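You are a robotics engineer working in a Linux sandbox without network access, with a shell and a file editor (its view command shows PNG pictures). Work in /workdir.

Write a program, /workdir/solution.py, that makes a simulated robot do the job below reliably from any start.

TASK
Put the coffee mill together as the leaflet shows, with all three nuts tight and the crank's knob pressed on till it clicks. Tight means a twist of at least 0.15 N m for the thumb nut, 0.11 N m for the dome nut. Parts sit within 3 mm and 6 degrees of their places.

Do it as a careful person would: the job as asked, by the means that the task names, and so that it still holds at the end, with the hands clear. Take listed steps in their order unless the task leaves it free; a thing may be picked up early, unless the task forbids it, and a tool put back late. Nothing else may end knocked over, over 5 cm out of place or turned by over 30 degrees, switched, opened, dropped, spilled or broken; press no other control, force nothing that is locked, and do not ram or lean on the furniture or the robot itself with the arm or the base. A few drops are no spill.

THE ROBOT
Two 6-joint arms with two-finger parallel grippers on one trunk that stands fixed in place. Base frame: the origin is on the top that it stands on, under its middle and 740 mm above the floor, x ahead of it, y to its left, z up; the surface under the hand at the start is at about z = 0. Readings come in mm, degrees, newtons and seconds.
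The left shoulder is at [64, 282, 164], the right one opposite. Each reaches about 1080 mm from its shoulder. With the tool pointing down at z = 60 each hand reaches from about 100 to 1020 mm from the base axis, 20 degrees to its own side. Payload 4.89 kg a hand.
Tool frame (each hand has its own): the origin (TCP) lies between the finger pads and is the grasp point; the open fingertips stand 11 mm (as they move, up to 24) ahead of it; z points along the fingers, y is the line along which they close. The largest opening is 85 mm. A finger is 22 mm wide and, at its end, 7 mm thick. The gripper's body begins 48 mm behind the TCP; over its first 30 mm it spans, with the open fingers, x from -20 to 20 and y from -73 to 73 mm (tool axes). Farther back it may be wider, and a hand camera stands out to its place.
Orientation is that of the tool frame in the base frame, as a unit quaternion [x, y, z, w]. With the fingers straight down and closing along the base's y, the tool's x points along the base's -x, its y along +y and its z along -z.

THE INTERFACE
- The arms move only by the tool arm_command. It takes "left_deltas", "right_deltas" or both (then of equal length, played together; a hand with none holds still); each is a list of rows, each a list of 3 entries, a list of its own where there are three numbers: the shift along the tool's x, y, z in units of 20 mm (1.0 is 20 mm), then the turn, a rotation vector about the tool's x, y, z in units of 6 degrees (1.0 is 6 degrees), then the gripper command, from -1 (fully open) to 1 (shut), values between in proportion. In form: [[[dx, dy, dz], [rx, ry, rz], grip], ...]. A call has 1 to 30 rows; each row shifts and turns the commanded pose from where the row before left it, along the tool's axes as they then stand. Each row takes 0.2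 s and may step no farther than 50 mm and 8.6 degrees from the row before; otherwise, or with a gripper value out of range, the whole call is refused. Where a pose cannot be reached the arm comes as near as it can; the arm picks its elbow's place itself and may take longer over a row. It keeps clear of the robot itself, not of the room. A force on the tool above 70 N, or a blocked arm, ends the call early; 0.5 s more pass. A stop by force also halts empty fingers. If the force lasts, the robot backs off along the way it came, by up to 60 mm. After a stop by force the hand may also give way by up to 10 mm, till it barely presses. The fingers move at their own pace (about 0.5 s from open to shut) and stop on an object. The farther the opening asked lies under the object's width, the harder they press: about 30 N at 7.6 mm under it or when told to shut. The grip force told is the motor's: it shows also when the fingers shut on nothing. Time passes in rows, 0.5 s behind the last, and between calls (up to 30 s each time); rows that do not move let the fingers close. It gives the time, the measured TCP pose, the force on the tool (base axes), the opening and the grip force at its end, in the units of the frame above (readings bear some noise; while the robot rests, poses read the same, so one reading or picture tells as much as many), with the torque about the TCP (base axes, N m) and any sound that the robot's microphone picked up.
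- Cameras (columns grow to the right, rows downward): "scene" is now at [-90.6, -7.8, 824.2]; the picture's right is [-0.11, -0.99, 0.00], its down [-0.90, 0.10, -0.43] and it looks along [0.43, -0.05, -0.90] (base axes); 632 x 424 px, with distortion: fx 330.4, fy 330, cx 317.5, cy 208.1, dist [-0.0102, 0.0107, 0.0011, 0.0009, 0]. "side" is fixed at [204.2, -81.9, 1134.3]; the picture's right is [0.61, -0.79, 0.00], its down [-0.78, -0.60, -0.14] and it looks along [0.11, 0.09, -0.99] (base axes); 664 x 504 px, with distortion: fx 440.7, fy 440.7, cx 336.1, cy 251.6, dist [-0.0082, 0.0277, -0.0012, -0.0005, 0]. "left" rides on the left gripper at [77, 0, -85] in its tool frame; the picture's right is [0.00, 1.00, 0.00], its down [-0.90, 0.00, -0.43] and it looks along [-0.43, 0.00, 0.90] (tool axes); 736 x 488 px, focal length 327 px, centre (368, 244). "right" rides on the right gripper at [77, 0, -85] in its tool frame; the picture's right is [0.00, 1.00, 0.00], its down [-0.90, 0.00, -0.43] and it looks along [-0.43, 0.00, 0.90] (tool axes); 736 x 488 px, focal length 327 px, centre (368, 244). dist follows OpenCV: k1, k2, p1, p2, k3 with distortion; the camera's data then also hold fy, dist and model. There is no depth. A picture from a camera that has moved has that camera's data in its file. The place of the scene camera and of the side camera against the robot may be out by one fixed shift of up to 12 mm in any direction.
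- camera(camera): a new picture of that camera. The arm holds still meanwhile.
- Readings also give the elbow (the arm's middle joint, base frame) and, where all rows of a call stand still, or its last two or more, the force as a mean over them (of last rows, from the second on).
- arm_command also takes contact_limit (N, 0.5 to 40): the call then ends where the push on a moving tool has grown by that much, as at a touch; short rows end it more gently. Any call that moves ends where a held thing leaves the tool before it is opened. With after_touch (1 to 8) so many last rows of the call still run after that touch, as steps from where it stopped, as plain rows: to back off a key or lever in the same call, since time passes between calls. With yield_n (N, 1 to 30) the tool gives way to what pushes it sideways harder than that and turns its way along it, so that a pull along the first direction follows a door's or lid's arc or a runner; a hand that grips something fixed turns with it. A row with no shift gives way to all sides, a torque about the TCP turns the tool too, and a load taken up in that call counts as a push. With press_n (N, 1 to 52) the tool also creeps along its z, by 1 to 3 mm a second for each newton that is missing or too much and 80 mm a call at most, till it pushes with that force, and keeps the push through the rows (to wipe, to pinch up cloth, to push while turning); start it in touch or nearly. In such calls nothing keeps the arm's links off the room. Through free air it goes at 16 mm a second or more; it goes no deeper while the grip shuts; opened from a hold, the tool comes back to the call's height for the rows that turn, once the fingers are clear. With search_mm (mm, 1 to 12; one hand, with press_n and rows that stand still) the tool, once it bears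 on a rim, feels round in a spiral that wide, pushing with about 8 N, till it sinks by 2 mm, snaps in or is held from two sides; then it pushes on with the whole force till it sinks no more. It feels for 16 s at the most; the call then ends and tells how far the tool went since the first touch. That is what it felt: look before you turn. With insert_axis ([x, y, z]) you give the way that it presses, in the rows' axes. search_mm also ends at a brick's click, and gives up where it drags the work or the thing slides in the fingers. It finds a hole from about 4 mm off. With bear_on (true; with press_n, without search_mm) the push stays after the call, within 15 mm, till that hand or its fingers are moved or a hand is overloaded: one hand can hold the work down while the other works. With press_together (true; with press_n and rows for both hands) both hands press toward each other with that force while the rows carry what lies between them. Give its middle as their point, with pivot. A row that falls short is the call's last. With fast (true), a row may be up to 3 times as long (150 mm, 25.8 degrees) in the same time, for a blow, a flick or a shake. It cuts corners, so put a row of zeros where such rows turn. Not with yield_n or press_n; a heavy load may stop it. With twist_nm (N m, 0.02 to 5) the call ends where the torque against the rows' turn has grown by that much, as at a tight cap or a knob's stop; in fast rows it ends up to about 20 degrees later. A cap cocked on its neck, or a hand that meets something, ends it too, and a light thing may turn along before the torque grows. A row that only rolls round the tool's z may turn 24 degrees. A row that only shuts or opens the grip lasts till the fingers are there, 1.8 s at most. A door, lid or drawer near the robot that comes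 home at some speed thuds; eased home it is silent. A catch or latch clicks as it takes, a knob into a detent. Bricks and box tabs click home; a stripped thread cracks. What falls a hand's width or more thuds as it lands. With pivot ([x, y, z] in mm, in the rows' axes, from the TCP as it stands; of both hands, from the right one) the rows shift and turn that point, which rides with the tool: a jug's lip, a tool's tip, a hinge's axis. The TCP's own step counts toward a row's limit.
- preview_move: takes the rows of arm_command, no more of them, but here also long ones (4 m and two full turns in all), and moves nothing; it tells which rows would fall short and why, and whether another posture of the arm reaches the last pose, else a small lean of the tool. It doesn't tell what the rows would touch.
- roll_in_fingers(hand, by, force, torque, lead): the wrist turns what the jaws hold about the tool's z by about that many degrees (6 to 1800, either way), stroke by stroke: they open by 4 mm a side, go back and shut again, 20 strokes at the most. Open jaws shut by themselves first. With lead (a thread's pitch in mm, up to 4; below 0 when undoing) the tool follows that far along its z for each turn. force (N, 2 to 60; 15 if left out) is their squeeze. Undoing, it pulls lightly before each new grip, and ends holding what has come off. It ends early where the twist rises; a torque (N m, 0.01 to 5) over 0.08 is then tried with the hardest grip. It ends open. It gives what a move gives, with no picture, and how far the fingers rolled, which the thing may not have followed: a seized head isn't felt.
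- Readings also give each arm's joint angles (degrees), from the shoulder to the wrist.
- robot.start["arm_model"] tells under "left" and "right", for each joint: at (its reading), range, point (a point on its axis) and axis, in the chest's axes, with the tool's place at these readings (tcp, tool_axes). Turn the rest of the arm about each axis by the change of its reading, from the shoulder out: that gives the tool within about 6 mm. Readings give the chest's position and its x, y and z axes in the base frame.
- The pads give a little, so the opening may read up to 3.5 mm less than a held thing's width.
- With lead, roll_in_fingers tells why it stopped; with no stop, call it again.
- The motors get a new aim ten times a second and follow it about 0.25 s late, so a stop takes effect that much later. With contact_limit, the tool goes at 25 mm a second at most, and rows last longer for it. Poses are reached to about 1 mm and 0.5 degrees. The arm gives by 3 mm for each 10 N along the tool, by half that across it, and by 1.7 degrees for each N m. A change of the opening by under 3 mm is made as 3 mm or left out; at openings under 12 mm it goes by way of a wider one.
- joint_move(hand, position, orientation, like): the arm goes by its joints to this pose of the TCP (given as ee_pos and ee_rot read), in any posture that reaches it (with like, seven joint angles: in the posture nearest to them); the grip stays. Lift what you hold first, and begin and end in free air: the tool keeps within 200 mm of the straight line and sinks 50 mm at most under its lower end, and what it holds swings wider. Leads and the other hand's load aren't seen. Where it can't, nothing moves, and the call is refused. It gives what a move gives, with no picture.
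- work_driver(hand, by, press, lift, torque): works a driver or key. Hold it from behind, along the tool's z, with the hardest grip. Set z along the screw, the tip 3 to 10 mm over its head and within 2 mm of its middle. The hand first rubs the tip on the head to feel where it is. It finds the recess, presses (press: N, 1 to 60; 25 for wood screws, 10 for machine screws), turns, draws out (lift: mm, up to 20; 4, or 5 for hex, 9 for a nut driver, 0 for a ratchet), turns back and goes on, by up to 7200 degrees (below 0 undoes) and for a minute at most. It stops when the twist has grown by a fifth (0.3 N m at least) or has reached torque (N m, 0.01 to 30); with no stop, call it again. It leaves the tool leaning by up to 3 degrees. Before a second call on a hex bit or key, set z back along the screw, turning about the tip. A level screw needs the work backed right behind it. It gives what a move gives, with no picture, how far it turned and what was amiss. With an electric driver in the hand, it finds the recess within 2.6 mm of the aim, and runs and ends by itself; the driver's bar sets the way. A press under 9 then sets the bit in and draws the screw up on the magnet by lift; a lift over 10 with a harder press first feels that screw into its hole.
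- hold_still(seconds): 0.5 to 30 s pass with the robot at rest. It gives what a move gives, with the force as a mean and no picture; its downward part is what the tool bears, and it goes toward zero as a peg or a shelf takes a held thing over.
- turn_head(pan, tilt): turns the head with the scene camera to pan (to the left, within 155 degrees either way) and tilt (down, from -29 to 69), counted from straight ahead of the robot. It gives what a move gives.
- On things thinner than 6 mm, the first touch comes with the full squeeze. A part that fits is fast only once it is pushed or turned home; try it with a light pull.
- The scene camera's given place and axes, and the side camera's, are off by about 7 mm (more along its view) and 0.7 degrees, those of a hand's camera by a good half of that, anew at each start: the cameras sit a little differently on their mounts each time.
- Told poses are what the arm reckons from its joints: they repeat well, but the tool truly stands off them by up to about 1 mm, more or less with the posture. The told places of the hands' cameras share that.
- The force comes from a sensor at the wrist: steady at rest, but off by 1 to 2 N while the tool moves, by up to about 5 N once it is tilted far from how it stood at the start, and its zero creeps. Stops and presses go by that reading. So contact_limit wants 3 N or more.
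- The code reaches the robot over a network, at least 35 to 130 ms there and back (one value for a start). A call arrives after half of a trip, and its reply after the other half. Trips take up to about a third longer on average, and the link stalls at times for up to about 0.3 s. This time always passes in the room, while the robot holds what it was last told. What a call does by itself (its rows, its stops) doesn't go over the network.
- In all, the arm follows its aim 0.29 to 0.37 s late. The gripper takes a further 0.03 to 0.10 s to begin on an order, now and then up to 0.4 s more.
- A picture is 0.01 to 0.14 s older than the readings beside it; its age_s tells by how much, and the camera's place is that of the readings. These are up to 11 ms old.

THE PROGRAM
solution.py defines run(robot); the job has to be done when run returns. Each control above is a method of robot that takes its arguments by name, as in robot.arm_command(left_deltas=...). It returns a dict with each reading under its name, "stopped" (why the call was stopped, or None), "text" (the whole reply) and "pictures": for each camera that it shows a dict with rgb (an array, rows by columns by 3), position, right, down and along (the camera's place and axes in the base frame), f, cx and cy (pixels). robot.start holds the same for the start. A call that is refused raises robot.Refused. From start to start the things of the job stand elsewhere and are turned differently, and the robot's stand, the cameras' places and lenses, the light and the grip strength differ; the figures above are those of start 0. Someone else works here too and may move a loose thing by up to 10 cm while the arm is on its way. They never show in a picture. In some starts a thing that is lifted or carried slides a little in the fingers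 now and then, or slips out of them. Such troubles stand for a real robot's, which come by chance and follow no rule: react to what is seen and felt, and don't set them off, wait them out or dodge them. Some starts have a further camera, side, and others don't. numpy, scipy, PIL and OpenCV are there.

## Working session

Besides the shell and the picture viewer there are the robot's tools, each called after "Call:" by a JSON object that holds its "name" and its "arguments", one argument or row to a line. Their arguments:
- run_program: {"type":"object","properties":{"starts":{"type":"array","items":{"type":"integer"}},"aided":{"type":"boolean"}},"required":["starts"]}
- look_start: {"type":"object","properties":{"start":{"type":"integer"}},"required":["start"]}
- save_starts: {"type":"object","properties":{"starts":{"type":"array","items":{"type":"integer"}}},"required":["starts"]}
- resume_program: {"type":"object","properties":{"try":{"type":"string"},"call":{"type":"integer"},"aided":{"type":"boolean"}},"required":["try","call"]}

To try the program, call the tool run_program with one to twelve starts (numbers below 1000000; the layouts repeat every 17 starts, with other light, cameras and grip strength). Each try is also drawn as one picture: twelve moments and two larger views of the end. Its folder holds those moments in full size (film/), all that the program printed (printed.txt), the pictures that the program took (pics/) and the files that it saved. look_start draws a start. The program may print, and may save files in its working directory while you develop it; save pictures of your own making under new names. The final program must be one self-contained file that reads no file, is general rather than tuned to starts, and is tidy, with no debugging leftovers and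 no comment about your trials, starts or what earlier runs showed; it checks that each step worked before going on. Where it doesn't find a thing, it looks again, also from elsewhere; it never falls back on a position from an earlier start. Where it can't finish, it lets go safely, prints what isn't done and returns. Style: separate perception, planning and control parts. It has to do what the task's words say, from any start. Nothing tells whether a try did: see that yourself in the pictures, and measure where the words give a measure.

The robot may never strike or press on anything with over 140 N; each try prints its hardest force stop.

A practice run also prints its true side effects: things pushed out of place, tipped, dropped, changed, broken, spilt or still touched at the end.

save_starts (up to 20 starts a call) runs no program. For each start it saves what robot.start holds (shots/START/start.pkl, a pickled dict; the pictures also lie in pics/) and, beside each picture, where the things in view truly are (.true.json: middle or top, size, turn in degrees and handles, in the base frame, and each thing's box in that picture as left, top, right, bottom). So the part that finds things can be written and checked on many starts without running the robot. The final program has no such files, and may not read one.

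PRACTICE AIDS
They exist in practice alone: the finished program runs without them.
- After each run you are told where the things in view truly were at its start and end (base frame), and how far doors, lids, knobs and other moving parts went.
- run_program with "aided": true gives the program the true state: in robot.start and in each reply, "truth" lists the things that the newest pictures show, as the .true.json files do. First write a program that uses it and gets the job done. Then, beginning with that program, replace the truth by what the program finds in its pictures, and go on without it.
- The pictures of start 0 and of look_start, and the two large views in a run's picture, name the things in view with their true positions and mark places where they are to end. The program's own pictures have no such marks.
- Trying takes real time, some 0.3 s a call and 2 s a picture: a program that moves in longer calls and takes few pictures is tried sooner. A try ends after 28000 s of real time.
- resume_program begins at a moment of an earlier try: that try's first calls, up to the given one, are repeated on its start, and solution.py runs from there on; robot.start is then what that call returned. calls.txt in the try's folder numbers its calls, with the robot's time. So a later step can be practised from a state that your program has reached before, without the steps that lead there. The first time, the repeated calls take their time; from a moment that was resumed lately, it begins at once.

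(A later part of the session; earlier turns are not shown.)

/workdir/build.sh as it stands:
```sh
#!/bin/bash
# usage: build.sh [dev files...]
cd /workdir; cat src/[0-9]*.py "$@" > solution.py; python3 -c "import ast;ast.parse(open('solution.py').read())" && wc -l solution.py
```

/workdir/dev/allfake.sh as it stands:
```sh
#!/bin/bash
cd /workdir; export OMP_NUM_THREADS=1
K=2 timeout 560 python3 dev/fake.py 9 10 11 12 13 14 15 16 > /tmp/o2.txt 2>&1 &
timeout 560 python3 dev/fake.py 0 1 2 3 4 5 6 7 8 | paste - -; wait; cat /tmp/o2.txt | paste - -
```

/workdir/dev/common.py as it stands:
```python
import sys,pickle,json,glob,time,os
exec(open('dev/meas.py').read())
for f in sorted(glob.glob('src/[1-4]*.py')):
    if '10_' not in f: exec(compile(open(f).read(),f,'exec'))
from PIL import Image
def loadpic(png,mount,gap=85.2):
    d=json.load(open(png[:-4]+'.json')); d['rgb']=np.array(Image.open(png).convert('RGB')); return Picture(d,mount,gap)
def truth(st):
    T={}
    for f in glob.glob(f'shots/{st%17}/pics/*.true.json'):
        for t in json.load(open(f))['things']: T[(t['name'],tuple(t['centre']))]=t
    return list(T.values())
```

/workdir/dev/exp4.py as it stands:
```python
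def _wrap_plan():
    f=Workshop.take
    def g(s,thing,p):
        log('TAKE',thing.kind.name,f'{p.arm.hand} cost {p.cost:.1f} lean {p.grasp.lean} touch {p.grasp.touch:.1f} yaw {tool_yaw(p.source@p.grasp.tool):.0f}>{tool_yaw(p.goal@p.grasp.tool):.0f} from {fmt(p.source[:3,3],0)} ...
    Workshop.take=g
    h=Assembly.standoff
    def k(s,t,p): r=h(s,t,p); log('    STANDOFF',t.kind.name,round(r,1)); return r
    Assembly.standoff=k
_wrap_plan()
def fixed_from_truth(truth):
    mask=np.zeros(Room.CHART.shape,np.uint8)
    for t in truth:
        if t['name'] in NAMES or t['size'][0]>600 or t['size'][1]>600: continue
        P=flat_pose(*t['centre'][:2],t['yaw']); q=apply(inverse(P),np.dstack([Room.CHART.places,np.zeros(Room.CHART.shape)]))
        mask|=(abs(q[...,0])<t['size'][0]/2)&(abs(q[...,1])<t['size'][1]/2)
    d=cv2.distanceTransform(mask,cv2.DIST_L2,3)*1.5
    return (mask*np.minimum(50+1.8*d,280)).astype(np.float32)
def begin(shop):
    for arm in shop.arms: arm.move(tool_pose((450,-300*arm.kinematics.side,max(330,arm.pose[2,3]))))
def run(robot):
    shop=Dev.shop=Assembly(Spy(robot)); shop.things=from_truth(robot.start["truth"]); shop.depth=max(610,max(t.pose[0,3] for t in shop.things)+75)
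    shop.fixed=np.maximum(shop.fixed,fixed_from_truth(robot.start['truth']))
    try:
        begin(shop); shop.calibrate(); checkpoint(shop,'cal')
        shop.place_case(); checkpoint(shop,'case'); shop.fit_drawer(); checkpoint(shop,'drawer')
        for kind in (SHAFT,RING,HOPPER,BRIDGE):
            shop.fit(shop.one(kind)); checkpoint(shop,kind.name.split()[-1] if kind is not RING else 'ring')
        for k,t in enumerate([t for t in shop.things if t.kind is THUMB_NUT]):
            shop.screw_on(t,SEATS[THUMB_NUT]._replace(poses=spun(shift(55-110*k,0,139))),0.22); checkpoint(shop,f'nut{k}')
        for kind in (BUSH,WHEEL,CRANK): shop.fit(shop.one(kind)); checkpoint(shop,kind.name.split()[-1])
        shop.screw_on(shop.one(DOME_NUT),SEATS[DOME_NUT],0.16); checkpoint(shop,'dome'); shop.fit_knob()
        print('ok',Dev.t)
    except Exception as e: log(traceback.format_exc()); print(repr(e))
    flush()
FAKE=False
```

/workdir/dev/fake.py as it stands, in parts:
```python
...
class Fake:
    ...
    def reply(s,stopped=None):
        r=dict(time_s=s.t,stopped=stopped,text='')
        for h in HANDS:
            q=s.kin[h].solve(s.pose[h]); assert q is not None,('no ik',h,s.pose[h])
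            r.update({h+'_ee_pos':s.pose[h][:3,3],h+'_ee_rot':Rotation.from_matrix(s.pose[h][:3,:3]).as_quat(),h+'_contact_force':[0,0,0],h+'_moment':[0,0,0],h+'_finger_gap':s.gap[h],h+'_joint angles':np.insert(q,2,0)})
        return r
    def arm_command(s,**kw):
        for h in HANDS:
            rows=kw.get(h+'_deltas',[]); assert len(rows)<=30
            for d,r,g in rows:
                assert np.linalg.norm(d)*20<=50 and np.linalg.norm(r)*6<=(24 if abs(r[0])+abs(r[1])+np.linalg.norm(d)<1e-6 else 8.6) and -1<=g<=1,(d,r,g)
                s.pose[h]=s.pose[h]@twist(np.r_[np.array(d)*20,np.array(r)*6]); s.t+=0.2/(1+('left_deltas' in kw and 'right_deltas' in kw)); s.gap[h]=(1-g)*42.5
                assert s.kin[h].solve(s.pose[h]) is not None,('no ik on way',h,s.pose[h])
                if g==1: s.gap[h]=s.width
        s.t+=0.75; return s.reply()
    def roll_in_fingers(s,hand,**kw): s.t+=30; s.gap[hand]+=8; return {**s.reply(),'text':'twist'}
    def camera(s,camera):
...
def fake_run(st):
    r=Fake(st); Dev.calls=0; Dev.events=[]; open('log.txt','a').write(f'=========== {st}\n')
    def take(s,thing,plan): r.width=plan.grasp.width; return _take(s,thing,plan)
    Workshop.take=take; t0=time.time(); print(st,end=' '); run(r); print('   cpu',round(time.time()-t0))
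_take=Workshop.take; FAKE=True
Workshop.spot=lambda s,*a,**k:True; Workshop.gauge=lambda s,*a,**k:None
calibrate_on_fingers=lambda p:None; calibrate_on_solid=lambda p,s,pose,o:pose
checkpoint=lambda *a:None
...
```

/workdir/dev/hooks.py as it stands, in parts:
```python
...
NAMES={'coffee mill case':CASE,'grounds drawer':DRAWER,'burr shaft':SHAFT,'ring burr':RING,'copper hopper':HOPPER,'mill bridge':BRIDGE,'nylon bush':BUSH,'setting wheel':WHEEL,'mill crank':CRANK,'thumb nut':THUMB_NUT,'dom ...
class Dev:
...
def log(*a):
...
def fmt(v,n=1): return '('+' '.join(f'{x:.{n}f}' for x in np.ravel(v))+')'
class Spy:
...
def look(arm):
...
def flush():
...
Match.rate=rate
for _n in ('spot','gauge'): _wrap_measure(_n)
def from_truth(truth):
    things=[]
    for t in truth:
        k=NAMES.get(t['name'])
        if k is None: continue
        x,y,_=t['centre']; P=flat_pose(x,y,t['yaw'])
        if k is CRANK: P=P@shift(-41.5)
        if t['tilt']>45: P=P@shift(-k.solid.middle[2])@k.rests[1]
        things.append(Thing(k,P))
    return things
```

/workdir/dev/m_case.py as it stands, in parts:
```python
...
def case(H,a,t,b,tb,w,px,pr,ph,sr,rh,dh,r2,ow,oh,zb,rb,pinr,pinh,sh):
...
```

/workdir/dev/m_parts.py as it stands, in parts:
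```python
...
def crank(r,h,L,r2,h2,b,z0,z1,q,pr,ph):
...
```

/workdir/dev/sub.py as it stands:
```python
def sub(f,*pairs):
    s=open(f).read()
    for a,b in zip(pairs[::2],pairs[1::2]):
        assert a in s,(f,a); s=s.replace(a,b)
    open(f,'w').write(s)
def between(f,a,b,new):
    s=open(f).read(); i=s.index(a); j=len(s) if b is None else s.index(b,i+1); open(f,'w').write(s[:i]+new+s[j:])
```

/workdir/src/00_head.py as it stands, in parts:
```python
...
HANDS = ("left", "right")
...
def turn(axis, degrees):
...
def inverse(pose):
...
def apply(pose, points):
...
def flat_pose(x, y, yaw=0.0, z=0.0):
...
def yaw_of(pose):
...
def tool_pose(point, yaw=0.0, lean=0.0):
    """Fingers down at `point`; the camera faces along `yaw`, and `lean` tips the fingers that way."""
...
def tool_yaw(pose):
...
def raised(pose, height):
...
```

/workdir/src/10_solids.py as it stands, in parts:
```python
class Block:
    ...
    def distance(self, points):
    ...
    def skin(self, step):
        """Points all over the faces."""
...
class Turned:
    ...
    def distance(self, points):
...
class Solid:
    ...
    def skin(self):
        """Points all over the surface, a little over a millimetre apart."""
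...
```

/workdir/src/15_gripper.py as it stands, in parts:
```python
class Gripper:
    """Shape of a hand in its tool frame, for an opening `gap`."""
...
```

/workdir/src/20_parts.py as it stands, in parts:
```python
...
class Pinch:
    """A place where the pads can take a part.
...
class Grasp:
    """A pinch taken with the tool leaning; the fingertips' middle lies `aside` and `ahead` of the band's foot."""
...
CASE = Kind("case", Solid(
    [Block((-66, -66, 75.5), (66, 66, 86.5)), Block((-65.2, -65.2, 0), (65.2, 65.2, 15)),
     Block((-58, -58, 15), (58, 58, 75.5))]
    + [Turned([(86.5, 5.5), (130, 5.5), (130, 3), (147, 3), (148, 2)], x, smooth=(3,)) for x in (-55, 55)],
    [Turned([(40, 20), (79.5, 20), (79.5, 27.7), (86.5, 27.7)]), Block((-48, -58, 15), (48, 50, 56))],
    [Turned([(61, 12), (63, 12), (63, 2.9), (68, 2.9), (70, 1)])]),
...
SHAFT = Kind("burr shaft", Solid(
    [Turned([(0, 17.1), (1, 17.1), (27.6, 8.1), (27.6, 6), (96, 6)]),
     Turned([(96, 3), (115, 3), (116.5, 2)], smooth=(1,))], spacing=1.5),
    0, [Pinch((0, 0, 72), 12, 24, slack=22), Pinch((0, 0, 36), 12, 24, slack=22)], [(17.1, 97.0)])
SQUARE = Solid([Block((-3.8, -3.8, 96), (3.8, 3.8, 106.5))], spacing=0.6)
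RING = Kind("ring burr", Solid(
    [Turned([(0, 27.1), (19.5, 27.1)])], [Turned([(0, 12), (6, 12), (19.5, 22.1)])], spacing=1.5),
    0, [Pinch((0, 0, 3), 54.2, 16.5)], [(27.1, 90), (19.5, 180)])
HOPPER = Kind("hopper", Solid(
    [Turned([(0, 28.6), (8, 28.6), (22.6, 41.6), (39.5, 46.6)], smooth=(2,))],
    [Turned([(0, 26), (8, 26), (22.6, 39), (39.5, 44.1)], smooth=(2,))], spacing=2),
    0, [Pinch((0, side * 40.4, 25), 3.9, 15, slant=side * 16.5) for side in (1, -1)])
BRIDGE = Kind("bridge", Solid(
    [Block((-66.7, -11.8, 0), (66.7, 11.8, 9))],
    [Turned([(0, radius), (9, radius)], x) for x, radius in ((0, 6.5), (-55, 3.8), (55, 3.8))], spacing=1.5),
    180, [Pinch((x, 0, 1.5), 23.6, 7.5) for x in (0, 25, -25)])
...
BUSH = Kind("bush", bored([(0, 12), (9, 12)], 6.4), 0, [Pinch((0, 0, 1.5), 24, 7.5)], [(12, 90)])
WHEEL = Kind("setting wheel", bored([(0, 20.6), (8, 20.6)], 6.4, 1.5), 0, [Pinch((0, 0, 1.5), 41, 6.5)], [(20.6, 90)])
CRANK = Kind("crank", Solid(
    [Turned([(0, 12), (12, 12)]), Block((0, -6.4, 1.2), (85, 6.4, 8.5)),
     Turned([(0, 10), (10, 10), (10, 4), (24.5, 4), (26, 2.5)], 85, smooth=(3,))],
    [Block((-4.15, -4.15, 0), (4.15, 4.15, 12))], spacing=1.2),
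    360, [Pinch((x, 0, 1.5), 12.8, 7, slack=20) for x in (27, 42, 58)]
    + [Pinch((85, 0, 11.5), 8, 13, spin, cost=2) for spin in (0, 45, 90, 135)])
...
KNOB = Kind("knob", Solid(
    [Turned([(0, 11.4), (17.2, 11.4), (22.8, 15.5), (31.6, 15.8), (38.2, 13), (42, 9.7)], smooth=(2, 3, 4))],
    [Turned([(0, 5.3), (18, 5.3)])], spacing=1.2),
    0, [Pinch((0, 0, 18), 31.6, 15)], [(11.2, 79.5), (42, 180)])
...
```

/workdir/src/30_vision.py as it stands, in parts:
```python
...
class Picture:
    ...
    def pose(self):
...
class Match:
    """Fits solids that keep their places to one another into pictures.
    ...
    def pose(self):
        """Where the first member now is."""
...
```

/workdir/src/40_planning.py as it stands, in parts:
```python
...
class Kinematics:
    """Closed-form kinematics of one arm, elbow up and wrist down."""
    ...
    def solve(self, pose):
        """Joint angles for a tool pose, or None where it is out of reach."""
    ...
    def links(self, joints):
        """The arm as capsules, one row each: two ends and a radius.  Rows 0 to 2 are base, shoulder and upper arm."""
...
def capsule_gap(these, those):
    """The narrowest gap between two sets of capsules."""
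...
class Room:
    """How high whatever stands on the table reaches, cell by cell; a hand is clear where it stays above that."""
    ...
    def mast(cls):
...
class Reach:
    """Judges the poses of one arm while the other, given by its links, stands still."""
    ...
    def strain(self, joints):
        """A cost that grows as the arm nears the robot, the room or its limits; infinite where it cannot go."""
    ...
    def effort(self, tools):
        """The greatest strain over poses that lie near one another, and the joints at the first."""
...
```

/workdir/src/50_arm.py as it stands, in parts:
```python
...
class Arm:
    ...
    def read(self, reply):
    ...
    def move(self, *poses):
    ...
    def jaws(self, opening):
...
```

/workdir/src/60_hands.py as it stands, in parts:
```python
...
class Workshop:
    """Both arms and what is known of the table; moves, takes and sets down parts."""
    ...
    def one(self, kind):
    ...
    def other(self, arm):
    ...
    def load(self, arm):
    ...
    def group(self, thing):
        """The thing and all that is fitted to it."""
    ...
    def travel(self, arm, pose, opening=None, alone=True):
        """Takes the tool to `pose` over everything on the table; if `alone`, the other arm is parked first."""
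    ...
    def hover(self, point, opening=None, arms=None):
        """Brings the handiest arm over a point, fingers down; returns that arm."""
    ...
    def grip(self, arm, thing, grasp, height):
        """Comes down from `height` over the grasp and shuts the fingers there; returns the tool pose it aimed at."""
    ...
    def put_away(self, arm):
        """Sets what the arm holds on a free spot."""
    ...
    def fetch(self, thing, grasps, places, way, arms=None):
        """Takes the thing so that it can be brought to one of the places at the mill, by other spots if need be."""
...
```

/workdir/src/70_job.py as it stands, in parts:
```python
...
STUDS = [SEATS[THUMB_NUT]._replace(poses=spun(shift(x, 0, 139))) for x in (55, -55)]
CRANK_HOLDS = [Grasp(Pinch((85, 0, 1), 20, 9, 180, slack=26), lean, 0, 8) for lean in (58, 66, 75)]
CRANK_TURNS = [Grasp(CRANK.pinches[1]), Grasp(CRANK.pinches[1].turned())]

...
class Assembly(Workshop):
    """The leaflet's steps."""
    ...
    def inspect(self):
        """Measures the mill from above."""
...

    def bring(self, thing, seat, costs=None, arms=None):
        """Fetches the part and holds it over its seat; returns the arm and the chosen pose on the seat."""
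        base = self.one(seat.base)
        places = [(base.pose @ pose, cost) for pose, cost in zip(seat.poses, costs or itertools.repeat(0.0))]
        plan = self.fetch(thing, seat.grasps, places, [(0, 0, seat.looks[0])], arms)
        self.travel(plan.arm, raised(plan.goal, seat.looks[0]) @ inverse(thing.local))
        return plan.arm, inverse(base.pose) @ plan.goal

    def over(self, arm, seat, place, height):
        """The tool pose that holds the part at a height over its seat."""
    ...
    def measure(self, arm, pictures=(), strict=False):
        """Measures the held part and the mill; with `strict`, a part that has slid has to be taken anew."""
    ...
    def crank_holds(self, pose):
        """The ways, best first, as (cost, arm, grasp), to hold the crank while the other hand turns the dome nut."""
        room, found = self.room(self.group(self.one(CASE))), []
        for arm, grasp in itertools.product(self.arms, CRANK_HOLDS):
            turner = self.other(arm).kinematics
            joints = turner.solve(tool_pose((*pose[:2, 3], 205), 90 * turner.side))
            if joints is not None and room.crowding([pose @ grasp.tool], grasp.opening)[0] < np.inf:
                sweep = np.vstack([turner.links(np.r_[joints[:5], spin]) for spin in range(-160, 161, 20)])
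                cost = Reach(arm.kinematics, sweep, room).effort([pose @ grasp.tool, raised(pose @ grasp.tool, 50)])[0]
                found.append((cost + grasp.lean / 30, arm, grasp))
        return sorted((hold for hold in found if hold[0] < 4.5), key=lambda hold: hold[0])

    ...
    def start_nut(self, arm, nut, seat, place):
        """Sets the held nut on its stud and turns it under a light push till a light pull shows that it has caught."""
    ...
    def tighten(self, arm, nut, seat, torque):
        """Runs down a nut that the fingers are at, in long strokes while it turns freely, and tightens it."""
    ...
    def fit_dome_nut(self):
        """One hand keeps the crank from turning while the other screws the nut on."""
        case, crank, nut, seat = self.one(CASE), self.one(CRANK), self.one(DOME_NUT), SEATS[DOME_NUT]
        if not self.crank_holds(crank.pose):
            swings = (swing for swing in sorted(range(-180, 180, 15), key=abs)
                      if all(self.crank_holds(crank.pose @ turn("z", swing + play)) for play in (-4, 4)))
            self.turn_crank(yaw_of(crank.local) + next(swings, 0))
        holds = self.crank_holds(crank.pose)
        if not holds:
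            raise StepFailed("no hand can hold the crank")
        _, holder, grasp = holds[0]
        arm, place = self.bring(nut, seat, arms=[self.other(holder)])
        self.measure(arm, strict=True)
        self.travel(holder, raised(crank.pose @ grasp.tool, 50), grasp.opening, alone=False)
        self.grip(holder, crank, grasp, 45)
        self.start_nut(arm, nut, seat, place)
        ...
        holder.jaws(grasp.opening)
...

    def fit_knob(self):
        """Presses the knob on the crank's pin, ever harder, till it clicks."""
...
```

```bash
cd /workdir && grep -n STANDOFF dev/hooks.py; python3 - <<'EOF'
exec(open('dev/sub.py').read())
sub('dev/hooks.py',"('spot','gauge')","('spot','gauge_gripped','gauge_carried')","if t['tilt']>45: P=P@","if k is KNOB: P=P@turn('z',180)\n        if t['tilt']>45: P=P@")
between('dev/hooks.py',"    def k(s,","    Assembly.standoff=k","    def k(s,a,*p): r=h(s,a,*p); log('    STANDOFF',s.load(a).kind.name,round(r,1)); return r\n")
open('dev/hooks.py','a').write('''_sq=square_angle
def square_angle(*a):
    r=_sq(*a); log('    SQUARE',r); return r
_lv=Assembly.leave
def _leave(s,arm,t,pose):
    try: return _lv(s,arm,t,pose)
    finally: log('    LEAVE',t.kind.name,'sup',*[f'{a:.2f}/{b:.2f}' for a,b in Dev.sup[-3:]],'crank',round(yaw_of(s.one(CRANK).local),1))
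Assembly.leave=_leave
''')
open('dev/exp5.py','w').write('''def fixed_from_truth(truth):
    mask=np.zeros(Room.CHART.shape,np.uint8); x,y=np.moveaxis(Room.CHART.places,-1,0)
    for t in truth:
        if t['name'] in NAMES or t['size'][0]>600 or t['size'][1]>600: continue
        P=flat_pose(*t['centre'][:2],t['yaw']); q=apply(inverse(P),np.dstack([Room.CHART.places,np.zeros(Room.CHART.shape)]))
        mask|=(abs(q[...,0])<t['size'][0]/2)&(abs(q[...,1])<t['size'][1]/2)
    mask|=(abs(y)>540)&(x>290)
    big=cv2.morphologyEx(mask,cv2.MORPH_OPEN,np.ones((61,61),np.uint8))
    d=cv2.distanceTransform(big,cv2.DIST_L2,3)*1.5
    return np.maximum((mask>big)*55,big*np.minimum(4+2.7*d,280)).astype(np.float32)
def begin(shop):
    for arm in shop.arms: arm.move(tool_pose((450,-300*arm.kinematics.side,max(330,arm.pose[2,3]))))
def truth_recover(shop,e):
    for arm in shop.arms:
        if not shop.load(arm) and arm.opening<1 and arm.gap>1: arm.jaws(arm.gap+20)
    if isinstance(e,Lost):
        t=e.thing; arm=shop.hover((*np.clip(t.pose[:2,3],(220,-400),(450,400)),300)); arm.look()
        C=[q for q in from_truth(Dev.truth) if q.kind is t.kind and not any(o is not t and o.kind is t.kind and np.linalg.norm((o.pose-q.pose)[:2,3])<10 for o in shop.things)]
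        if C and t.holder is None: t.local=C[0].pose
    for arm in shop.arms:
        if shop.load(arm): shop.put_away(arm)
def run(robot):
    shop=Dev.shop=Assembly(Spy(robot)); shop.things=from_truth(robot.start["truth"]); shop.depth=max(610,max(t.pose[0,3] for t in shop.things)+75)
    shop.fixed=np.maximum(shop.fixed,fixed_from_truth(robot.start['truth']))
    P=functools.partial
    steps=[('cal',shop.calibrate),('case',shop.place_case),('drawer',shop.fit_drawer)]+[(k.name.split()[k is not RING and -1],P(shop.fit,k)) for k in(SHAFT,RING,HOPPER,BRIDGE)]+[(f'nut{k}',P(shop.fit_thumb_nut,s)) for k,s in enumerate(STUDS)]+[('bush',P(shop.fit,BUSH)),('wheel',P(shop.fit,WHEEL)),('crank',shop.fit_crank),('dome',shop.fit_dome_nut),('turn',P(shop.turn_crank,90)),('knob',shop.fit_knob),('turn2',P(shop.turn_crank,90))]
    try:
        begin(shop)
        for tag,step in steps:
            for k in range(4):
                try: step(); break
                except StepFailed as e:
                    log('TROUBLE',e); print(tag,e)
                    if k==3 or FAKE: raise
                    truth_recover(shop,e)
            checkpoint(shop,tag)
        shop.inspect(); print('ok',Dev.t)
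    except Exception as e: log(traceback.format_exc()); print(repr(e))
    flush()
FAKE=False
''')
sub('dev/fake.py',"def take(s,thing,plan): r.width=plan.grasp.width; return _take(s,thing,plan)\n    Workshop.take=take;","def grip(s,arm,thing,grasp,h): r.width[arm.hand]=grasp.width; return _grip(s,arm,thing,grasp,h)\n    Workshop.grip=grip;","_take=Workshop.take;","_grip=Workshop.grip;","s.gap[h]=s.width","s.gap[h]=s.width[h]","s.t=0;","s.t=0; s.width={}; s.spins=0;",
"Workshop.gauge=lambda s,*a,**k:None","""Workshop.gauge_carried=lambda s,*a,**k:None; Workshop.gauge_gripped=lambda s,*a,**k:None
def _rate(m): m.support=m.share=0.7; return m
Match.scan=lambda m,*a,**k:m; Match.refine=lambda m,*a,**k:m; Match.rate=_rate
square_angle=lambda pose,*a:float(int(pose[0,3]*77)%90-45)
_st=Assembly.standoff; Assembly.standoff=lambda s,*a:_st(s,*a)+6""","'text':'twist'","'text':'torque asked'","r=dict(time_s=s.t,stopped=stopped,text='')","r=dict(time_s=s.t,stopped=stopped,text='heard: click')","h+'_contact_force':[0,0,0]","h+'_contact_force':[0,0,-s.t]",
"s.t+=0.75; return s.reply()","s.t+=0.75; s.spins+='twist_nm' in kw; return s.reply('twist' if 'twist_nm' in kw and s.spins%6==0 else None)")
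EOF
./build.sh dev/hooks.py dev/exp5.py && time bash dev/allfake.sh 2>&1 | cut -c1-200 | head -40
```

```text
1833 solution.py
Traceback (most recent call last):
  File "/workdir/dev/fake.py", line 48, in <module>
    for st in (map(int,sys.argv[1:]) if sys.argv[1:] else range(17)): fake_run(st)
                                                                      ~~~~~~~~^^^^
  File "/workdir/dev/fake.py", line 41, in fake_run
    Workshop.take=take; t0=time.time(); print(st,end=' '); run(r); print('   cpu',round(time.time()-t0))
                                                           ^^^
NameError: name 'run' is not defined
0 	
9 Traceback (most recent call last):	  File "/workdir/dev/fake.py", line 48, in <module>
    for st in (map(int,sys.argv[1:]) if sys.argv[1:] else range(17)): fake_run(st)	                                                                      ~~~~~~~~^^^^
  File "/workdir/dev/fake.py", line 41, in fake_run	    Workshop.take=take; t0=time.time(); print(st,end=' '); run(r); print('   cpu',round(time.time()-t0))
                                                           ^^^	NameError: name 'run' is not definedTraceback (most recent call last):
  File "<stdin>", line 3, in <module>
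  File "<string>", line 7, in between
ValueError: substring not found
cat: dev/exp5.py: No such file or directory

real	0m0.490s
user	0m0.791s
sys	0m0.128s
```

```bash
cd /workdir && cat >> dev/hooks.py <<'EOF'
def _wrap_plan():
    f=Workshop.take
    def g(s,thing,p):
        log('TAKE',thing.kind.name,f'{p.arm.hand} cost {p.cost:.1f} lean {p.grasp.lean} touch {p.grasp.touch:.1f} yaw {tool_yaw(p.source@p.grasp.tool):.0f}>{tool_yaw(p.goal@p.grasp.tool):.0f} from {fmt(p.source[:3,3],0)} to {fmt(p.goal[:3,3],0)} cpu {time.process_time()-Dev.cpu:.0f}'); return f(s,thing,p)
    Workshop.take=g
    h=Assembly.standoff
    def k(s,a,*p): r=h(s,a,*p); log('    STANDOFF',s.load(a).kind.name,round(r,1)); return r
    Assembly.standoff=k
_wrap_plan()
_sq=square_angle
def square_angle(*a):
    r=_sq(*a); log('    SQUARE',r); return r
_lv=Assembly.leave
def _leave(s,arm,t,pose):
    try: return _lv(s,arm,t,pose)
    finally: log('    LEAVE',t.kind.name,'sup',*[f'{a:.2f}/{b:.2f}' for a,b in Dev.sup[-3:]],'crank',round(yaw_of(s.one(CRANK).local),1))
Assembly.leave=_leave
EOF
cat > dev/exp5.py <<'EOF'
def fixed_from_truth(truth):
    mask=np.zeros(Room.CHART.shape,np.uint8); x,y=np.moveaxis(Room.CHART.places,-1,0)
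    for t in truth:
        if t['name'] in NAMES or t['size'][0]>600 or t['size'][1]>600: continue
        P=flat_pose(*t['centre'][:2],t['yaw']); q=apply(inverse(P),np.dstack([Room.CHART.places,np.zeros(Room.CHART.shape)]))
        mask|=(abs(q[...,0])<t['size'][0]/2)&(abs(q[...,1])<t['size'][1]/2)
    mask|=(abs(y)>540)&(x>290)
    big=cv2.morphologyEx(mask,cv2.MORPH_OPEN,np.ones((61,61),np.uint8))
    d=cv2.distanceTransform(big,cv2.DIST_L2,3)*1.5
    return np.maximum((mask>big)*55,big*np.minimum(4+2.7*d,280)).astype(np.float32)
def begin(shop):
    for arm in shop.arms: arm.move(tool_pose((450,-300*arm.kinematics.side,max(330,arm.pose[2,3]))))
def truth_recover(shop,e):
    for arm in shop.arms:
        if not shop.load(arm) and arm.opening<1 and arm.gap>1: arm.jaws(arm.gap+20)
    if isinstance(e,Lost):
        t=e.thing; arm=shop.hover((*np.clip(t.pose[:2,3],(220,-400),(450,400)),300)); arm.look()
        C=[q for q in from_truth(Dev.truth) if q.kind is t.kind and not any(o is not t and o.kind is t.kind and np.linalg.norm((o.pose-q.pose)[:2,3])<10 for o in shop.things)]
        if C and t.holder is None: t.local=C[0].pose
    for arm in shop.arms:
        if shop.load(arm): shop.put_away(arm)
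def run(robot):
    shop=Dev.shop=Assembly(Spy(robot)); shop.things=from_truth(robot.start["truth"]); shop.depth=max(610,max(t.pose[0,3] for t in shop.things)+75)
    shop.fixed=np.maximum(shop.fixed,fixed_from_truth(robot.start['truth']))
    P=functools.partial
    steps=[('cal',shop.calibrate),('case',shop.place_case),('drawer',shop.fit_drawer)]+[(k.name.split()[k is not RING and -1],P(shop.fit,k)) for k in(SHAFT,RING,HOPPER,BRIDGE)]+[(f'nut{k}',P(shop.fit_thumb_nut,s)) for k,s in enumerate(STUDS)]+[('bush',P(shop.fit,BUSH)),('wheel',P(shop.fit,WHEEL)),('crank',shop.fit_crank),('dome',shop.fit_dome_nut),('turn',P(shop.turn_crank,90)),('knob',shop.fit_knob),('turn2',P(shop.turn_crank,90))]
    try:
        begin(shop)
        for tag,step in steps:
            for k in range(4):
                try: step(); break
                except StepFailed as e:
                    log('TROUBLE',e); print(tag,e)
                    if k==3 or FAKE: raise
                    truth_recover(shop,e)
            checkpoint(shop,tag)
        shop.inspect(); print('ok',Dev.t)
    except Exception as e: log(traceback.format_exc()); print(repr(e))
    flush()
FAKE=False
EOF
cat > /tmp/ed.py <<'EOF'
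exec(open('dev/sub.py').read())
sub('dev/fake.py',"def take(s,thing,plan): r.width=plan.grasp.width; return _take(s,thing,plan)\n    Workshop.take=take;","def grip(s,arm,thing,grasp,h): r.width[arm.hand]=grasp.width; return _grip(s,arm,thing,grasp,h)\n    Workshop.grip=grip;","_take=Workshop.take;","_grip=Workshop.grip;","s.gap[h]=s.width","s.gap[h]=s.width[h]","s.t=0;","s.t=0; s.width={}; s.spins=0;",
"Workshop.gauge=lambda s,*a,**k:None","""Workshop.gauge_carried=lambda s,*a,**k:None; Workshop.gauge_gripped=lambda s,*a,**k:None
def _rate(m): m.support=m.share=0.7; return m
Match.scan=lambda m,*a,**k:m; Match.refine=lambda m,*a,**k:m; Match.rate=_rate
square_angle=lambda pose,*a:float(int(pose[0,3]*77)%90-45)
_st=Assembly.standoff; Assembly.standoff=lambda s,*a:_st(s,*a)+6""","'text':'twist'","'text':'torque asked'","r=dict(time_s=s.t,stopped=stopped,text='')","r=dict(time_s=s.t,stopped=stopped,text='heard: click')","h+'_contact_force':[0,0,0]","h+'_contact_force':[0,0,-3*s.t]",
"s.t+=0.75; return s.reply()","s.t+=0.75; s.spins+='twist_nm' in kw; return s.reply('twist' if 'twist_nm' in kw and s.spins%6==0 else None)")
EOF
python3 /tmp/ed.py && grep -c "turn('z',180)" dev/hooks.py && ./build.sh dev/hooks.py dev/exp5.py && time bash dev/allfake.sh 2>&1 | cut -c1-200 | head -40
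```

```text
1
1890 solution.py
0 dome no hand can hold the crank	StepFailed('no hand can hold the crank')
   cpu 38	1 dome no hand can hold the crank
StepFailed('no hand can hold the crank')	   cpu 21
2 dome no hand can hold the crank	StepFailed('no hand can hold the crank')
   cpu 19	3 dome no hand can hold the crank
StepFailed('no hand can hold the crank')	   cpu 18
4 dome no hand can hold the crank	StepFailed('no hand can hold the crank')
   cpu 20	5 ok 704.8500000000131
   cpu 17	6 dome the right arm has no clear way to [310.  -7. 216.]
StepFailed('the right arm has no clear way to [310.  -7. 216.]')	   cpu 16
7 dome no hand can hold the crank	StepFailed('no hand can hold the crank')
   cpu 36	8 dome no hand can hold the crank
StepFailed('no hand can hold the crank')	   cpu 20
9 ok 733.9000000000173	   cpu 31
10 dome no hand can hold the crank	StepFailed('no hand can hold the crank')
   cpu 20	11 dome no hand can hold the crank
StepFailed('no hand can hold the crank')	   cpu 21
12 dome no hand can hold the crank	StepFailed('no hand can hold the crank')
   cpu 23	13 dome no hand can hold the crank
StepFailed('no hand can hold the crank')	   cpu 19
14 dome no hand can hold the crank	StepFailed('no hand can hold the crank')
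   cpu 17	15 dome no hand can hold the crank
StepFailed('no hand can hold the crank')	   cpu 29
16 dome no hand can hold the crank	StepFailed('no hand can hold the crank')
   cpu 17	
real	3m25.241s
user	6m13.526s
sys	0m3.295s
```

```bash
cd /workdir && cat > /tmp/h.py <<'EOF'
import pickle
exec(open('dev/common.py').read())
st=pickle.load(open('shots/0/start.pkl','rb')); K={h:Kinematics(st,h) for h in HANDS}
room=Room(Room.mast(),[],640)
for cx,cy in((330,0),(300,80),(400,-80)):
  print('case',cx,cy,'  dirs',*[f'{d:4d}' for d in range(-30,181,15)])
  for spin,lean in((180,40),(180,50),(180,58),(180,66),(180,80),(0,-58),(0,-70),(0,-80)):
    g=Grasp(Pinch((85,0,1),20,9,spin,slack=26),lean,0,8); row=[]
    for d in range(-30,181,15):
        pose=flat_pose(cx,cy,d,156); turner=K['right']; j=turner.solve(tool_pose((cx,cy,205),90*turner.side))
        sweep=np.vstack([turner.links(np.r_[j[:5],s]) for s in range(-160,161,20)])
        q=K['left'].solve(pose@g.tool)
        if q is None: row.append('  ik'); continue
        L=K['left'].links(q); a=capsule_gap(L[2:],sweep)-8; b=capsule_gap(L[5:],L[:3]); c=capsule_gap(L[3:],Room.BOOM)-5
        s=Reach(K['left'],sweep,room).strain(q)
        row.append(f'{s:4.1f}' if s<9 else f' o{a:2.0f}' if a<24 else 'self' if b<24 else 'boom' if c<24 else 'room')
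    print(f'   {spin:4d} {lean:4d}     ',*row)
EOF
python3 /tmp/h.py
```

```text
case 330 0   dirs  -30  -15    0   15   30   45   60   75   90  105  120  135  150  165  180
    180   40        ik  o 3  o 3  o 4  o 5  o11  o 3  o 4  o 5  o 3  o 3  o 4  o 5  o 3  o 3
    180   50        ik room room room  2.7  2.2  2.8  2.7  2.7  3.6   ik  3.7  3.1  2.8 boom
    180   58        ik   ik room room room  1.5  1.5  1.5  1.6   ik   ik   ik  2.0  1.5 boom
    180   66        ik   ik room room room  1.3  1.3  1.6  2.1   ik   ik   ik  1.9  1.3 boom
    180   80        ik   ik   ik   ik   ik  2.0  1.6  1.9   ik   ik   ik   ik   ik  1.4   ik
      0  -58       o12  o10  o10  o11  o12  o17  o10  o11  o12   ik   ik   ik  o12  o10  o10
      0  -70       o-15  o17 room room room  1.3  1.5  1.9   ik   ik   ik   ik  2.2  1.5 boom
      0  -80       o-76  o-16 room room room  1.1  1.2  1.9   ik   ik   ik   ik   ik  1.5   ik
case 300 80   dirs  -30  -15    0   15   30   45   60   75   90  105  120  135  150  165  180
    180   40        ik   ik  o 6  o 4  o 3  o 9  o 6  o 4  o 3  o 4   ik   ik  o 3  o 4  o 6
    180   50        ik   ik  3.3  3.0  2.8  2.4  2.6  2.8  2.8  3.3   ik   ik   ik  3.3  2.6
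    180   58        ik   ik room room  1.6  1.5  1.5  1.5  1.6   ik   ik   ik   ik  2.2  1.8
    180   66        ik   ik   ik room  1.8  1.5  1.3  1.3  1.4   ik   ik   ik   ik  2.1  2.8
    180   80        ik   ik   ik   ik   ik   ik  2.0  1.8  2.8   ik   ik   ik   ik  1.6   ik
      0  -58       o10  o11  o12  o11  o10  o16  o13  o11  o10   ik   ik   ik   ik  o11  o12
      0  -70       o-31  o-16  o19 room room  1.3  1.3  1.5  1.7   ik   ik   ik   ik  2.2   ik
      0  -80       o-59  o-43  o-4 room room  1.1  1.1  1.1  2.3   ik   ik   ik   ik  1.6   ik
case 400 -80   dirs  -30  -15    0   15   30   45   60   75   90  105  120  135  150  165  180
    180   40        ik  o 4  o 5  o 4  o12  o 4  o 5  o 4  o 3  o 4  o 5  o 4  o 3  o 4  o 5
    180   50        ik room room room room room  2.7  2.8  2.8  2.8  2.7  2.8  2.8  2.8  2.7
    180   58        ik   ik room room room room  1.5  1.6  1.5  1.5  1.6  1.5  1.5  1.5  1.5
    180   66        ik   ik room room room room  1.6  2.1  2.1  1.4  1.6  1.4  1.3  1.3  3.3
    180   80        ik   ik   ik   ik room room  1.9   ik   ik  1.8   ik   ik  1.3 room   ik
      0  -58        ik   ik  o12  o11  o19  o10  o12  o11  o10  o10  o12   ik  o10  o10  o12
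      0  -70        ik   ik room room room room  1.8   ik   ik  1.7  2.0   ik  2.5 room boom
      0  -80        ik   ik   ik room room room  1.9   ik   ik  1.8   ik   ik   ik room   ik
```

```bash
cd /workdir && python3 - <<'EOF'
exec(open('dev/common.py').read())
for lean in (54,62):
  for aside in (-13,13):
    for sw in (0,50):
        g=Grasp(Pinch((85,0,11.5),8,13,180+sw,slack=22),lean,aside,4)
        print(lean,aside,sw,'touch',round(g.touch,1),'low',g.corners[:,2].min().round(1),'clear open',CRANK.solid.distance(apply(g.tool,Gripper.skin(30))).min().round(1),'shut',CRANK.solid.distance(apply(g.tool,Gripper.skin(12))).min().round(1))
EOF
python3 - <<'EOF'
exec(open('dev/sub.py').read())
sub('src/70_job.py',"CRANK_HOLDS = [Grasp(Pinch((85, 0, 1), 20, 9, 180, slack=26), lean, 0, 8) for lean in (58, 66, 75)]",
"""CRANK_HOLDS = [Grasp(Pinch((85, 0, 11.5), 8, 13, 180 + swing, slack=22, cost=abs(swing) / 100), lean, -13, 4)
               for swing in (0, 22, -22, 45, -45) for lean in (56, 66)]""","found.append((cost + grasp.lean / 30, arm, grasp))","found.append((cost + grasp.cost - CRANK_HOLDS[0].cost, arm, grasp))","hold[0] < 4.5","hold[0] < 3")
EOF
grep -E "dome|TROUBLE" /tmp/fk/log.txt | sed -n 1,8p | cut -c1-200
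```

```text
54 -13 0 touch 7.8 low 10.8 clear open 5.6 shut 0.8
54 -13 50 touch 7.8 low 10.8 clear open 2.8 shut 0.8
54 13 0 touch 0.0 low -10.3 clear open 5.0 shut -4.0
54 13 50 touch 0.0 low -10.3 clear open 2.2 shut -4.0
62 -13 0 touch 8.2 low 11.4 clear open 5.7 shut 1.4
62 -13 50 touch 8.2 low 11.4 clear open 3.3 shut 1.4
62 13 0 touch 0.0 low -11.6 clear open 5.0 shut -3.9
62 13 50 touch 0.0 low -11.6 clear open 1.8 shut -3.9
[229 570s] TROUBLE no hand can hold the crank
  File "solution.py", line 1740, in fit_dome_nut
[200 494s] TROUBLE no hand can hold the crank
  File "solution.py", line 1740, in fit_dome_nut
[214 534s] TROUBLE no hand can hold the crank
  File "solution.py", line 1740, in fit_dome_nut
[191 474s] TROUBLE no hand can hold the crank
  File "solution.py", line 1740, in fit_dome_nut
```

```bash
cd /workdir && sed -i 's/Pinch((85, 0, 11.5), 8, 13, 180 + swing/Pinch((85, 0, 13), 8, 12, 180 + swing/' src/70_job.py && ./build.sh dev/hooks.py dev/exp5.py && time bash dev/allfake.sh 2>&1 | cut -c1-200 | head -40
```

```text
1891 solution.py
0 dome no hand can hold the crank	StepFailed('no hand can hold the crank')
   cpu 34	1 dome no hand can hold the crank
StepFailed('no hand can hold the crank')	   cpu 22
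2 dome no hand can hold the crank	StepFailed('no hand can hold the crank')
   cpu 20	3 dome no hand can hold the crank
StepFailed('no hand can hold the crank')	   cpu 18
4 dome no hand can hold the crank	StepFailed('no hand can hold the crank')
   cpu 17	5 dome no hand can hold the crank
StepFailed('no hand can hold the crank')	   cpu 14
6 dome no hand can hold the crank	StepFailed('no hand can hold the crank')
   cpu 16	7 dome no hand can hold the crank
StepFailed('no hand can hold the crank')	   cpu 35
8 dome no hand can hold the crank	StepFailed('no hand can hold the crank')
   cpu 21	
9 dome no hand can hold the crank	StepFailed('no hand can hold the crank')
   cpu 25	10 dome no hand can hold the crank
StepFailed('no hand can hold the crank')	   cpu 20
11 dome no hand can hold the crank	StepFailed('no hand can hold the crank')
   cpu 23	12 dome no hand can hold the crank
StepFailed('no hand can hold the crank')	   cpu 24
13 dome no hand can hold the crank	StepFailed('no hand can hold the crank')
   cpu 18	14 dome no hand can hold the crank
StepFailed('no hand can hold the crank')	   cpu 15
15 dome no hand can hold the crank	StepFailed('no hand can hold the crank')
   cpu 26	16 dome no hand can hold the crank
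StepFailed('no hand can hold the crank')	   cpu 16
real	3m16.317s
user	5m57.379s
sys	0m2.543s
```

```bash
cd /workdir && cat > /tmp/h.py <<'EOF'
import pickle
exec(open('dev/common.py').read())
exec(open('src/70_job.py').read().split("class Assembly")[0])
st=pickle.load(open('shots/0/start.pkl','rb')); K={h:Kinematics(st,h) for h in HANDS}
room=Room(Room.mast(),[],610)
for cx,cy in((330,0),(400,-80)):
  print('case',cx,cy,*[f'{d:4d}' for d in range(15,181,15)])
  for g in CRANK_HOLDS:
    row=[]
    for d in range(15,181,15):
        pose=flat_pose(cx,cy,d,156); turner=K['right']; j=turner.solve(tool_pose((cx,cy,205),90*turner.side))
        sweep=np.vstack([turner.links(np.r_[j[:5],s]) for s in range(-160,161,20)])
        q=K['left'].solve(pose@g.tool)
        if q is None: row.append('  ik'); continue
        L=K['left'].links(q); a=capsule_gap(L[2:],sweep)-8; b=capsule_gap(L[5:],L[:3]); c=capsule_gap(L[3:],Room.BOOM)-5
        s=Reach(K['left'],sweep,room).strain(q); s2=Reach(K['left'],sweep,room).strain(K['left'].solve(raised(pose@g.tool,50)))
        row.append((f'{s:4.1f}' if s2<9 else f'{s:3.1f}!') if s<9 else f' o{a:2.0f}' if a<24 else 'self' if b<24 else 'boom' if c<24 else 'room')
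    print(f'   {tool_yaw(g.tool):4.0f} {g.lean:4d}',*row)
EOF
python3 /tmp/h.py
```

```text
case 330 0   15   30   45   60   75   90  105  120  135  150  165  180
    180   56 room room 2.8! 2.8! 2.8! 2.8! 3.6!   ik   ik 3.2! 2.8! boom
    180   66 room room 2.5! 2.5! 2.8! 3.2!   ik   ik   ik 3.0! 2.5! boom
   -158   56  o11  o12  o11  o10  o11  o12   ik  o10  o11  o12  o11  o10
   -158   66  o14  o15  o14  o14  o14   ik   ik   ik  o14  o15  o14  o14
    158   56  o11  o11  o10  o10  o11  o11  o10  o10   ik   ik  o10  o10
    158   66   ik  o15  o14  o14  o15  o15  o14   ik   ik   ik  o14  o14
   -135   56  o-7  o-6  o-6  o-7  o-7   ik  o-6  o-7  o-7  o-6  o-6  o-7
   -135   66  o-3  o-2  o-2  o-3   ik   ik   ik  o-3  o-3  o-2  o-2  o-3
    135   56   ik   ik  o-7  o-6  o-5  o-7  o-7  o-6  o-5   ik  o-7  o-6
    135   66   ik   ik   ik  o-3  o-2  o-3  o-3  o-3  o-2   ik   ik  o-3
case 400 -80   15   30   45   60   75   90  105  120  135  150  165  180
    180   56 room room room 2.8! 2.8! 2.8! 2.8! 2.8! 2.8! 2.8! 2.8! 2.8!
    180   66 room room room 2.7! 3.2! 3.2! 2.5! 2.7! 2.5! 2.5! 2.5! 2.9!
   -158   56  o11  o10  o10  o11  o11  o10  o10  o11  o11  o10  o10  o11
   -158   66  o15  o14  o14  o15  o15  o14  o14  o15  o15  o14  o14  o15
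    158   56  o10  o10  o11  o11  o10  o10  o11  o11  o10  o10  o11  o11
    158   66   ik  o14  o14  o15  o14  o14  o14  o15  o14  o14  o14  o15
   -135   56  o-5  o-7  o-7  o-7  o-5  o-7  o-7  o-7  o-5  o-7  o-7  o-7
   -135   66  o-2  o-3  o-3  o-3  o-2  o-3  o-3  o-3  o-2  o-3  o-3  o-3
    135   56   ik   ik  o-6  o-6  o-7  o-7  o-6  o-6  o-7  o-7  o-6  o-6
    135   66   ik   ik  o-2  o-3  o-3  o-3  o-2  o-3  o-3  o-3  o-2  o-3
```

```bash
cd /workdir && cat > /tmp/ed.py <<'EOF'
exec(open('dev/sub.py').read())
between('src/70_job.py',"CRANK_HOLDS =","CRANK_TURNS","""CRANK_HOLDS = [Grasp(Pinch((85, 0, 1), 20, 9, 180 + swing, slack=22, cost=abs(swing) / 60), lean, 2, 6)
               for swing in (0, 14, -14) for lean in (58, 66)]
""")
sub('src/70_job.py',"cost = Reach(arm.kinematics, sweep, room).effort([pose @ grasp.tool, raised(pose @ grasp.tool, 50)])[0]",
"""tool = pose @ grasp.tool
                cost = max(Reach(arm.kinematics, sweep, room).effort([tool])[0],
                           reaches[arm].effort([tool, raised(tool, 50)])[0])""",
"""        room, found = self.room(self.group(self.one(CASE))), []
""","""        room, found = self.room(self.group(self.one(CASE))), []
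        reaches = self.reaches(room)
""","hold[0] < 3)","hold[0] < 2.8)",
"""    def bring(self, thing, seat, costs=None, arms=None):
        \"\"\"Fetches the part and holds it over its seat; returns the arm and the chosen pose on the seat.\"\"\"""",
"""    def bring(self, thing, seat, costs=None):
        \"\"\"Fetches the part and holds it over its seat; returns the arm and the chosen pose on the seat.\"\"\"""","[(0, 0, seat.looks[0])], arms)","[(0, 0, seat.looks[0])])")
between('src/70_job.py',"        arm, place = self.bring(nut, seat, arms=","    def fit_knob","""        arm = self.other(holder)
        plan = self.fetch(nut, seat.grasps, [(case.pose @ pose, 0.0) for pose in seat.poses], [(0, 0, 100)], [arm])
        place = inverse(case.pose) @ plan.goal
        self.travel(arm, self.over(arm, seat, place, 60))
        self.measure(arm, strict=True)
        self.travel(holder, raised(crank.pose @ grasp.tool, 45), grasp.opening)
        self.grip(holder, crank, grasp, 40)
        self.travel(arm, self.over(arm, seat, place, seat.looks[0]), alone=False)
        self.start_nut(arm, nut, seat, place)
        self.tighten(arm, nut, seat, 0.17)
        self.travel(arm, arm.parking, alone=False)
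        holder.jaws(grasp.opening)

""")
EOF
python3 /tmp/ed.py; ./build.sh dev/hooks.py dev/exp5.py && time bash dev/allfake.sh 2>&1 | cut -c1-200 | head -40; grep -E "====|CHECKPOINT|TAKE crank" /tmp/fk/log.txt | head -0
```

```text
1898 solution.py
0 ok 769.000000000022	   cpu 38
1 ok 719.8500000000157	   cpu 24
2 ok 738.3000000000178	   cpu 21
3 ok 690.6000000000104	   cpu 22
4 ok 733.2500000000173	   cpu 25
5 ok 712.6000000000147	   cpu 17
6 ok 700.2000000000129	   cpu 19
7 ok 841.0500000000332	   cpu 41
8 ok 740.1500000000179	   cpu 22
9 ok 730.500000000017	   cpu 30
10 ok 698.2000000000124	   cpu 22
11 ok 764.8000000000213	   cpu 29
12 ok 706.8500000000141	   cpu 18
13 ok 692.5000000000109	   cpu 19
14 ok 724.8500000000164	   cpu 22
15 ok 757.9000000000215	   cpu 35
16 ok 725.2500000000159	   cpu 20
real	3m49.181s
user	6m56.644s
sys	0m3.240s
```

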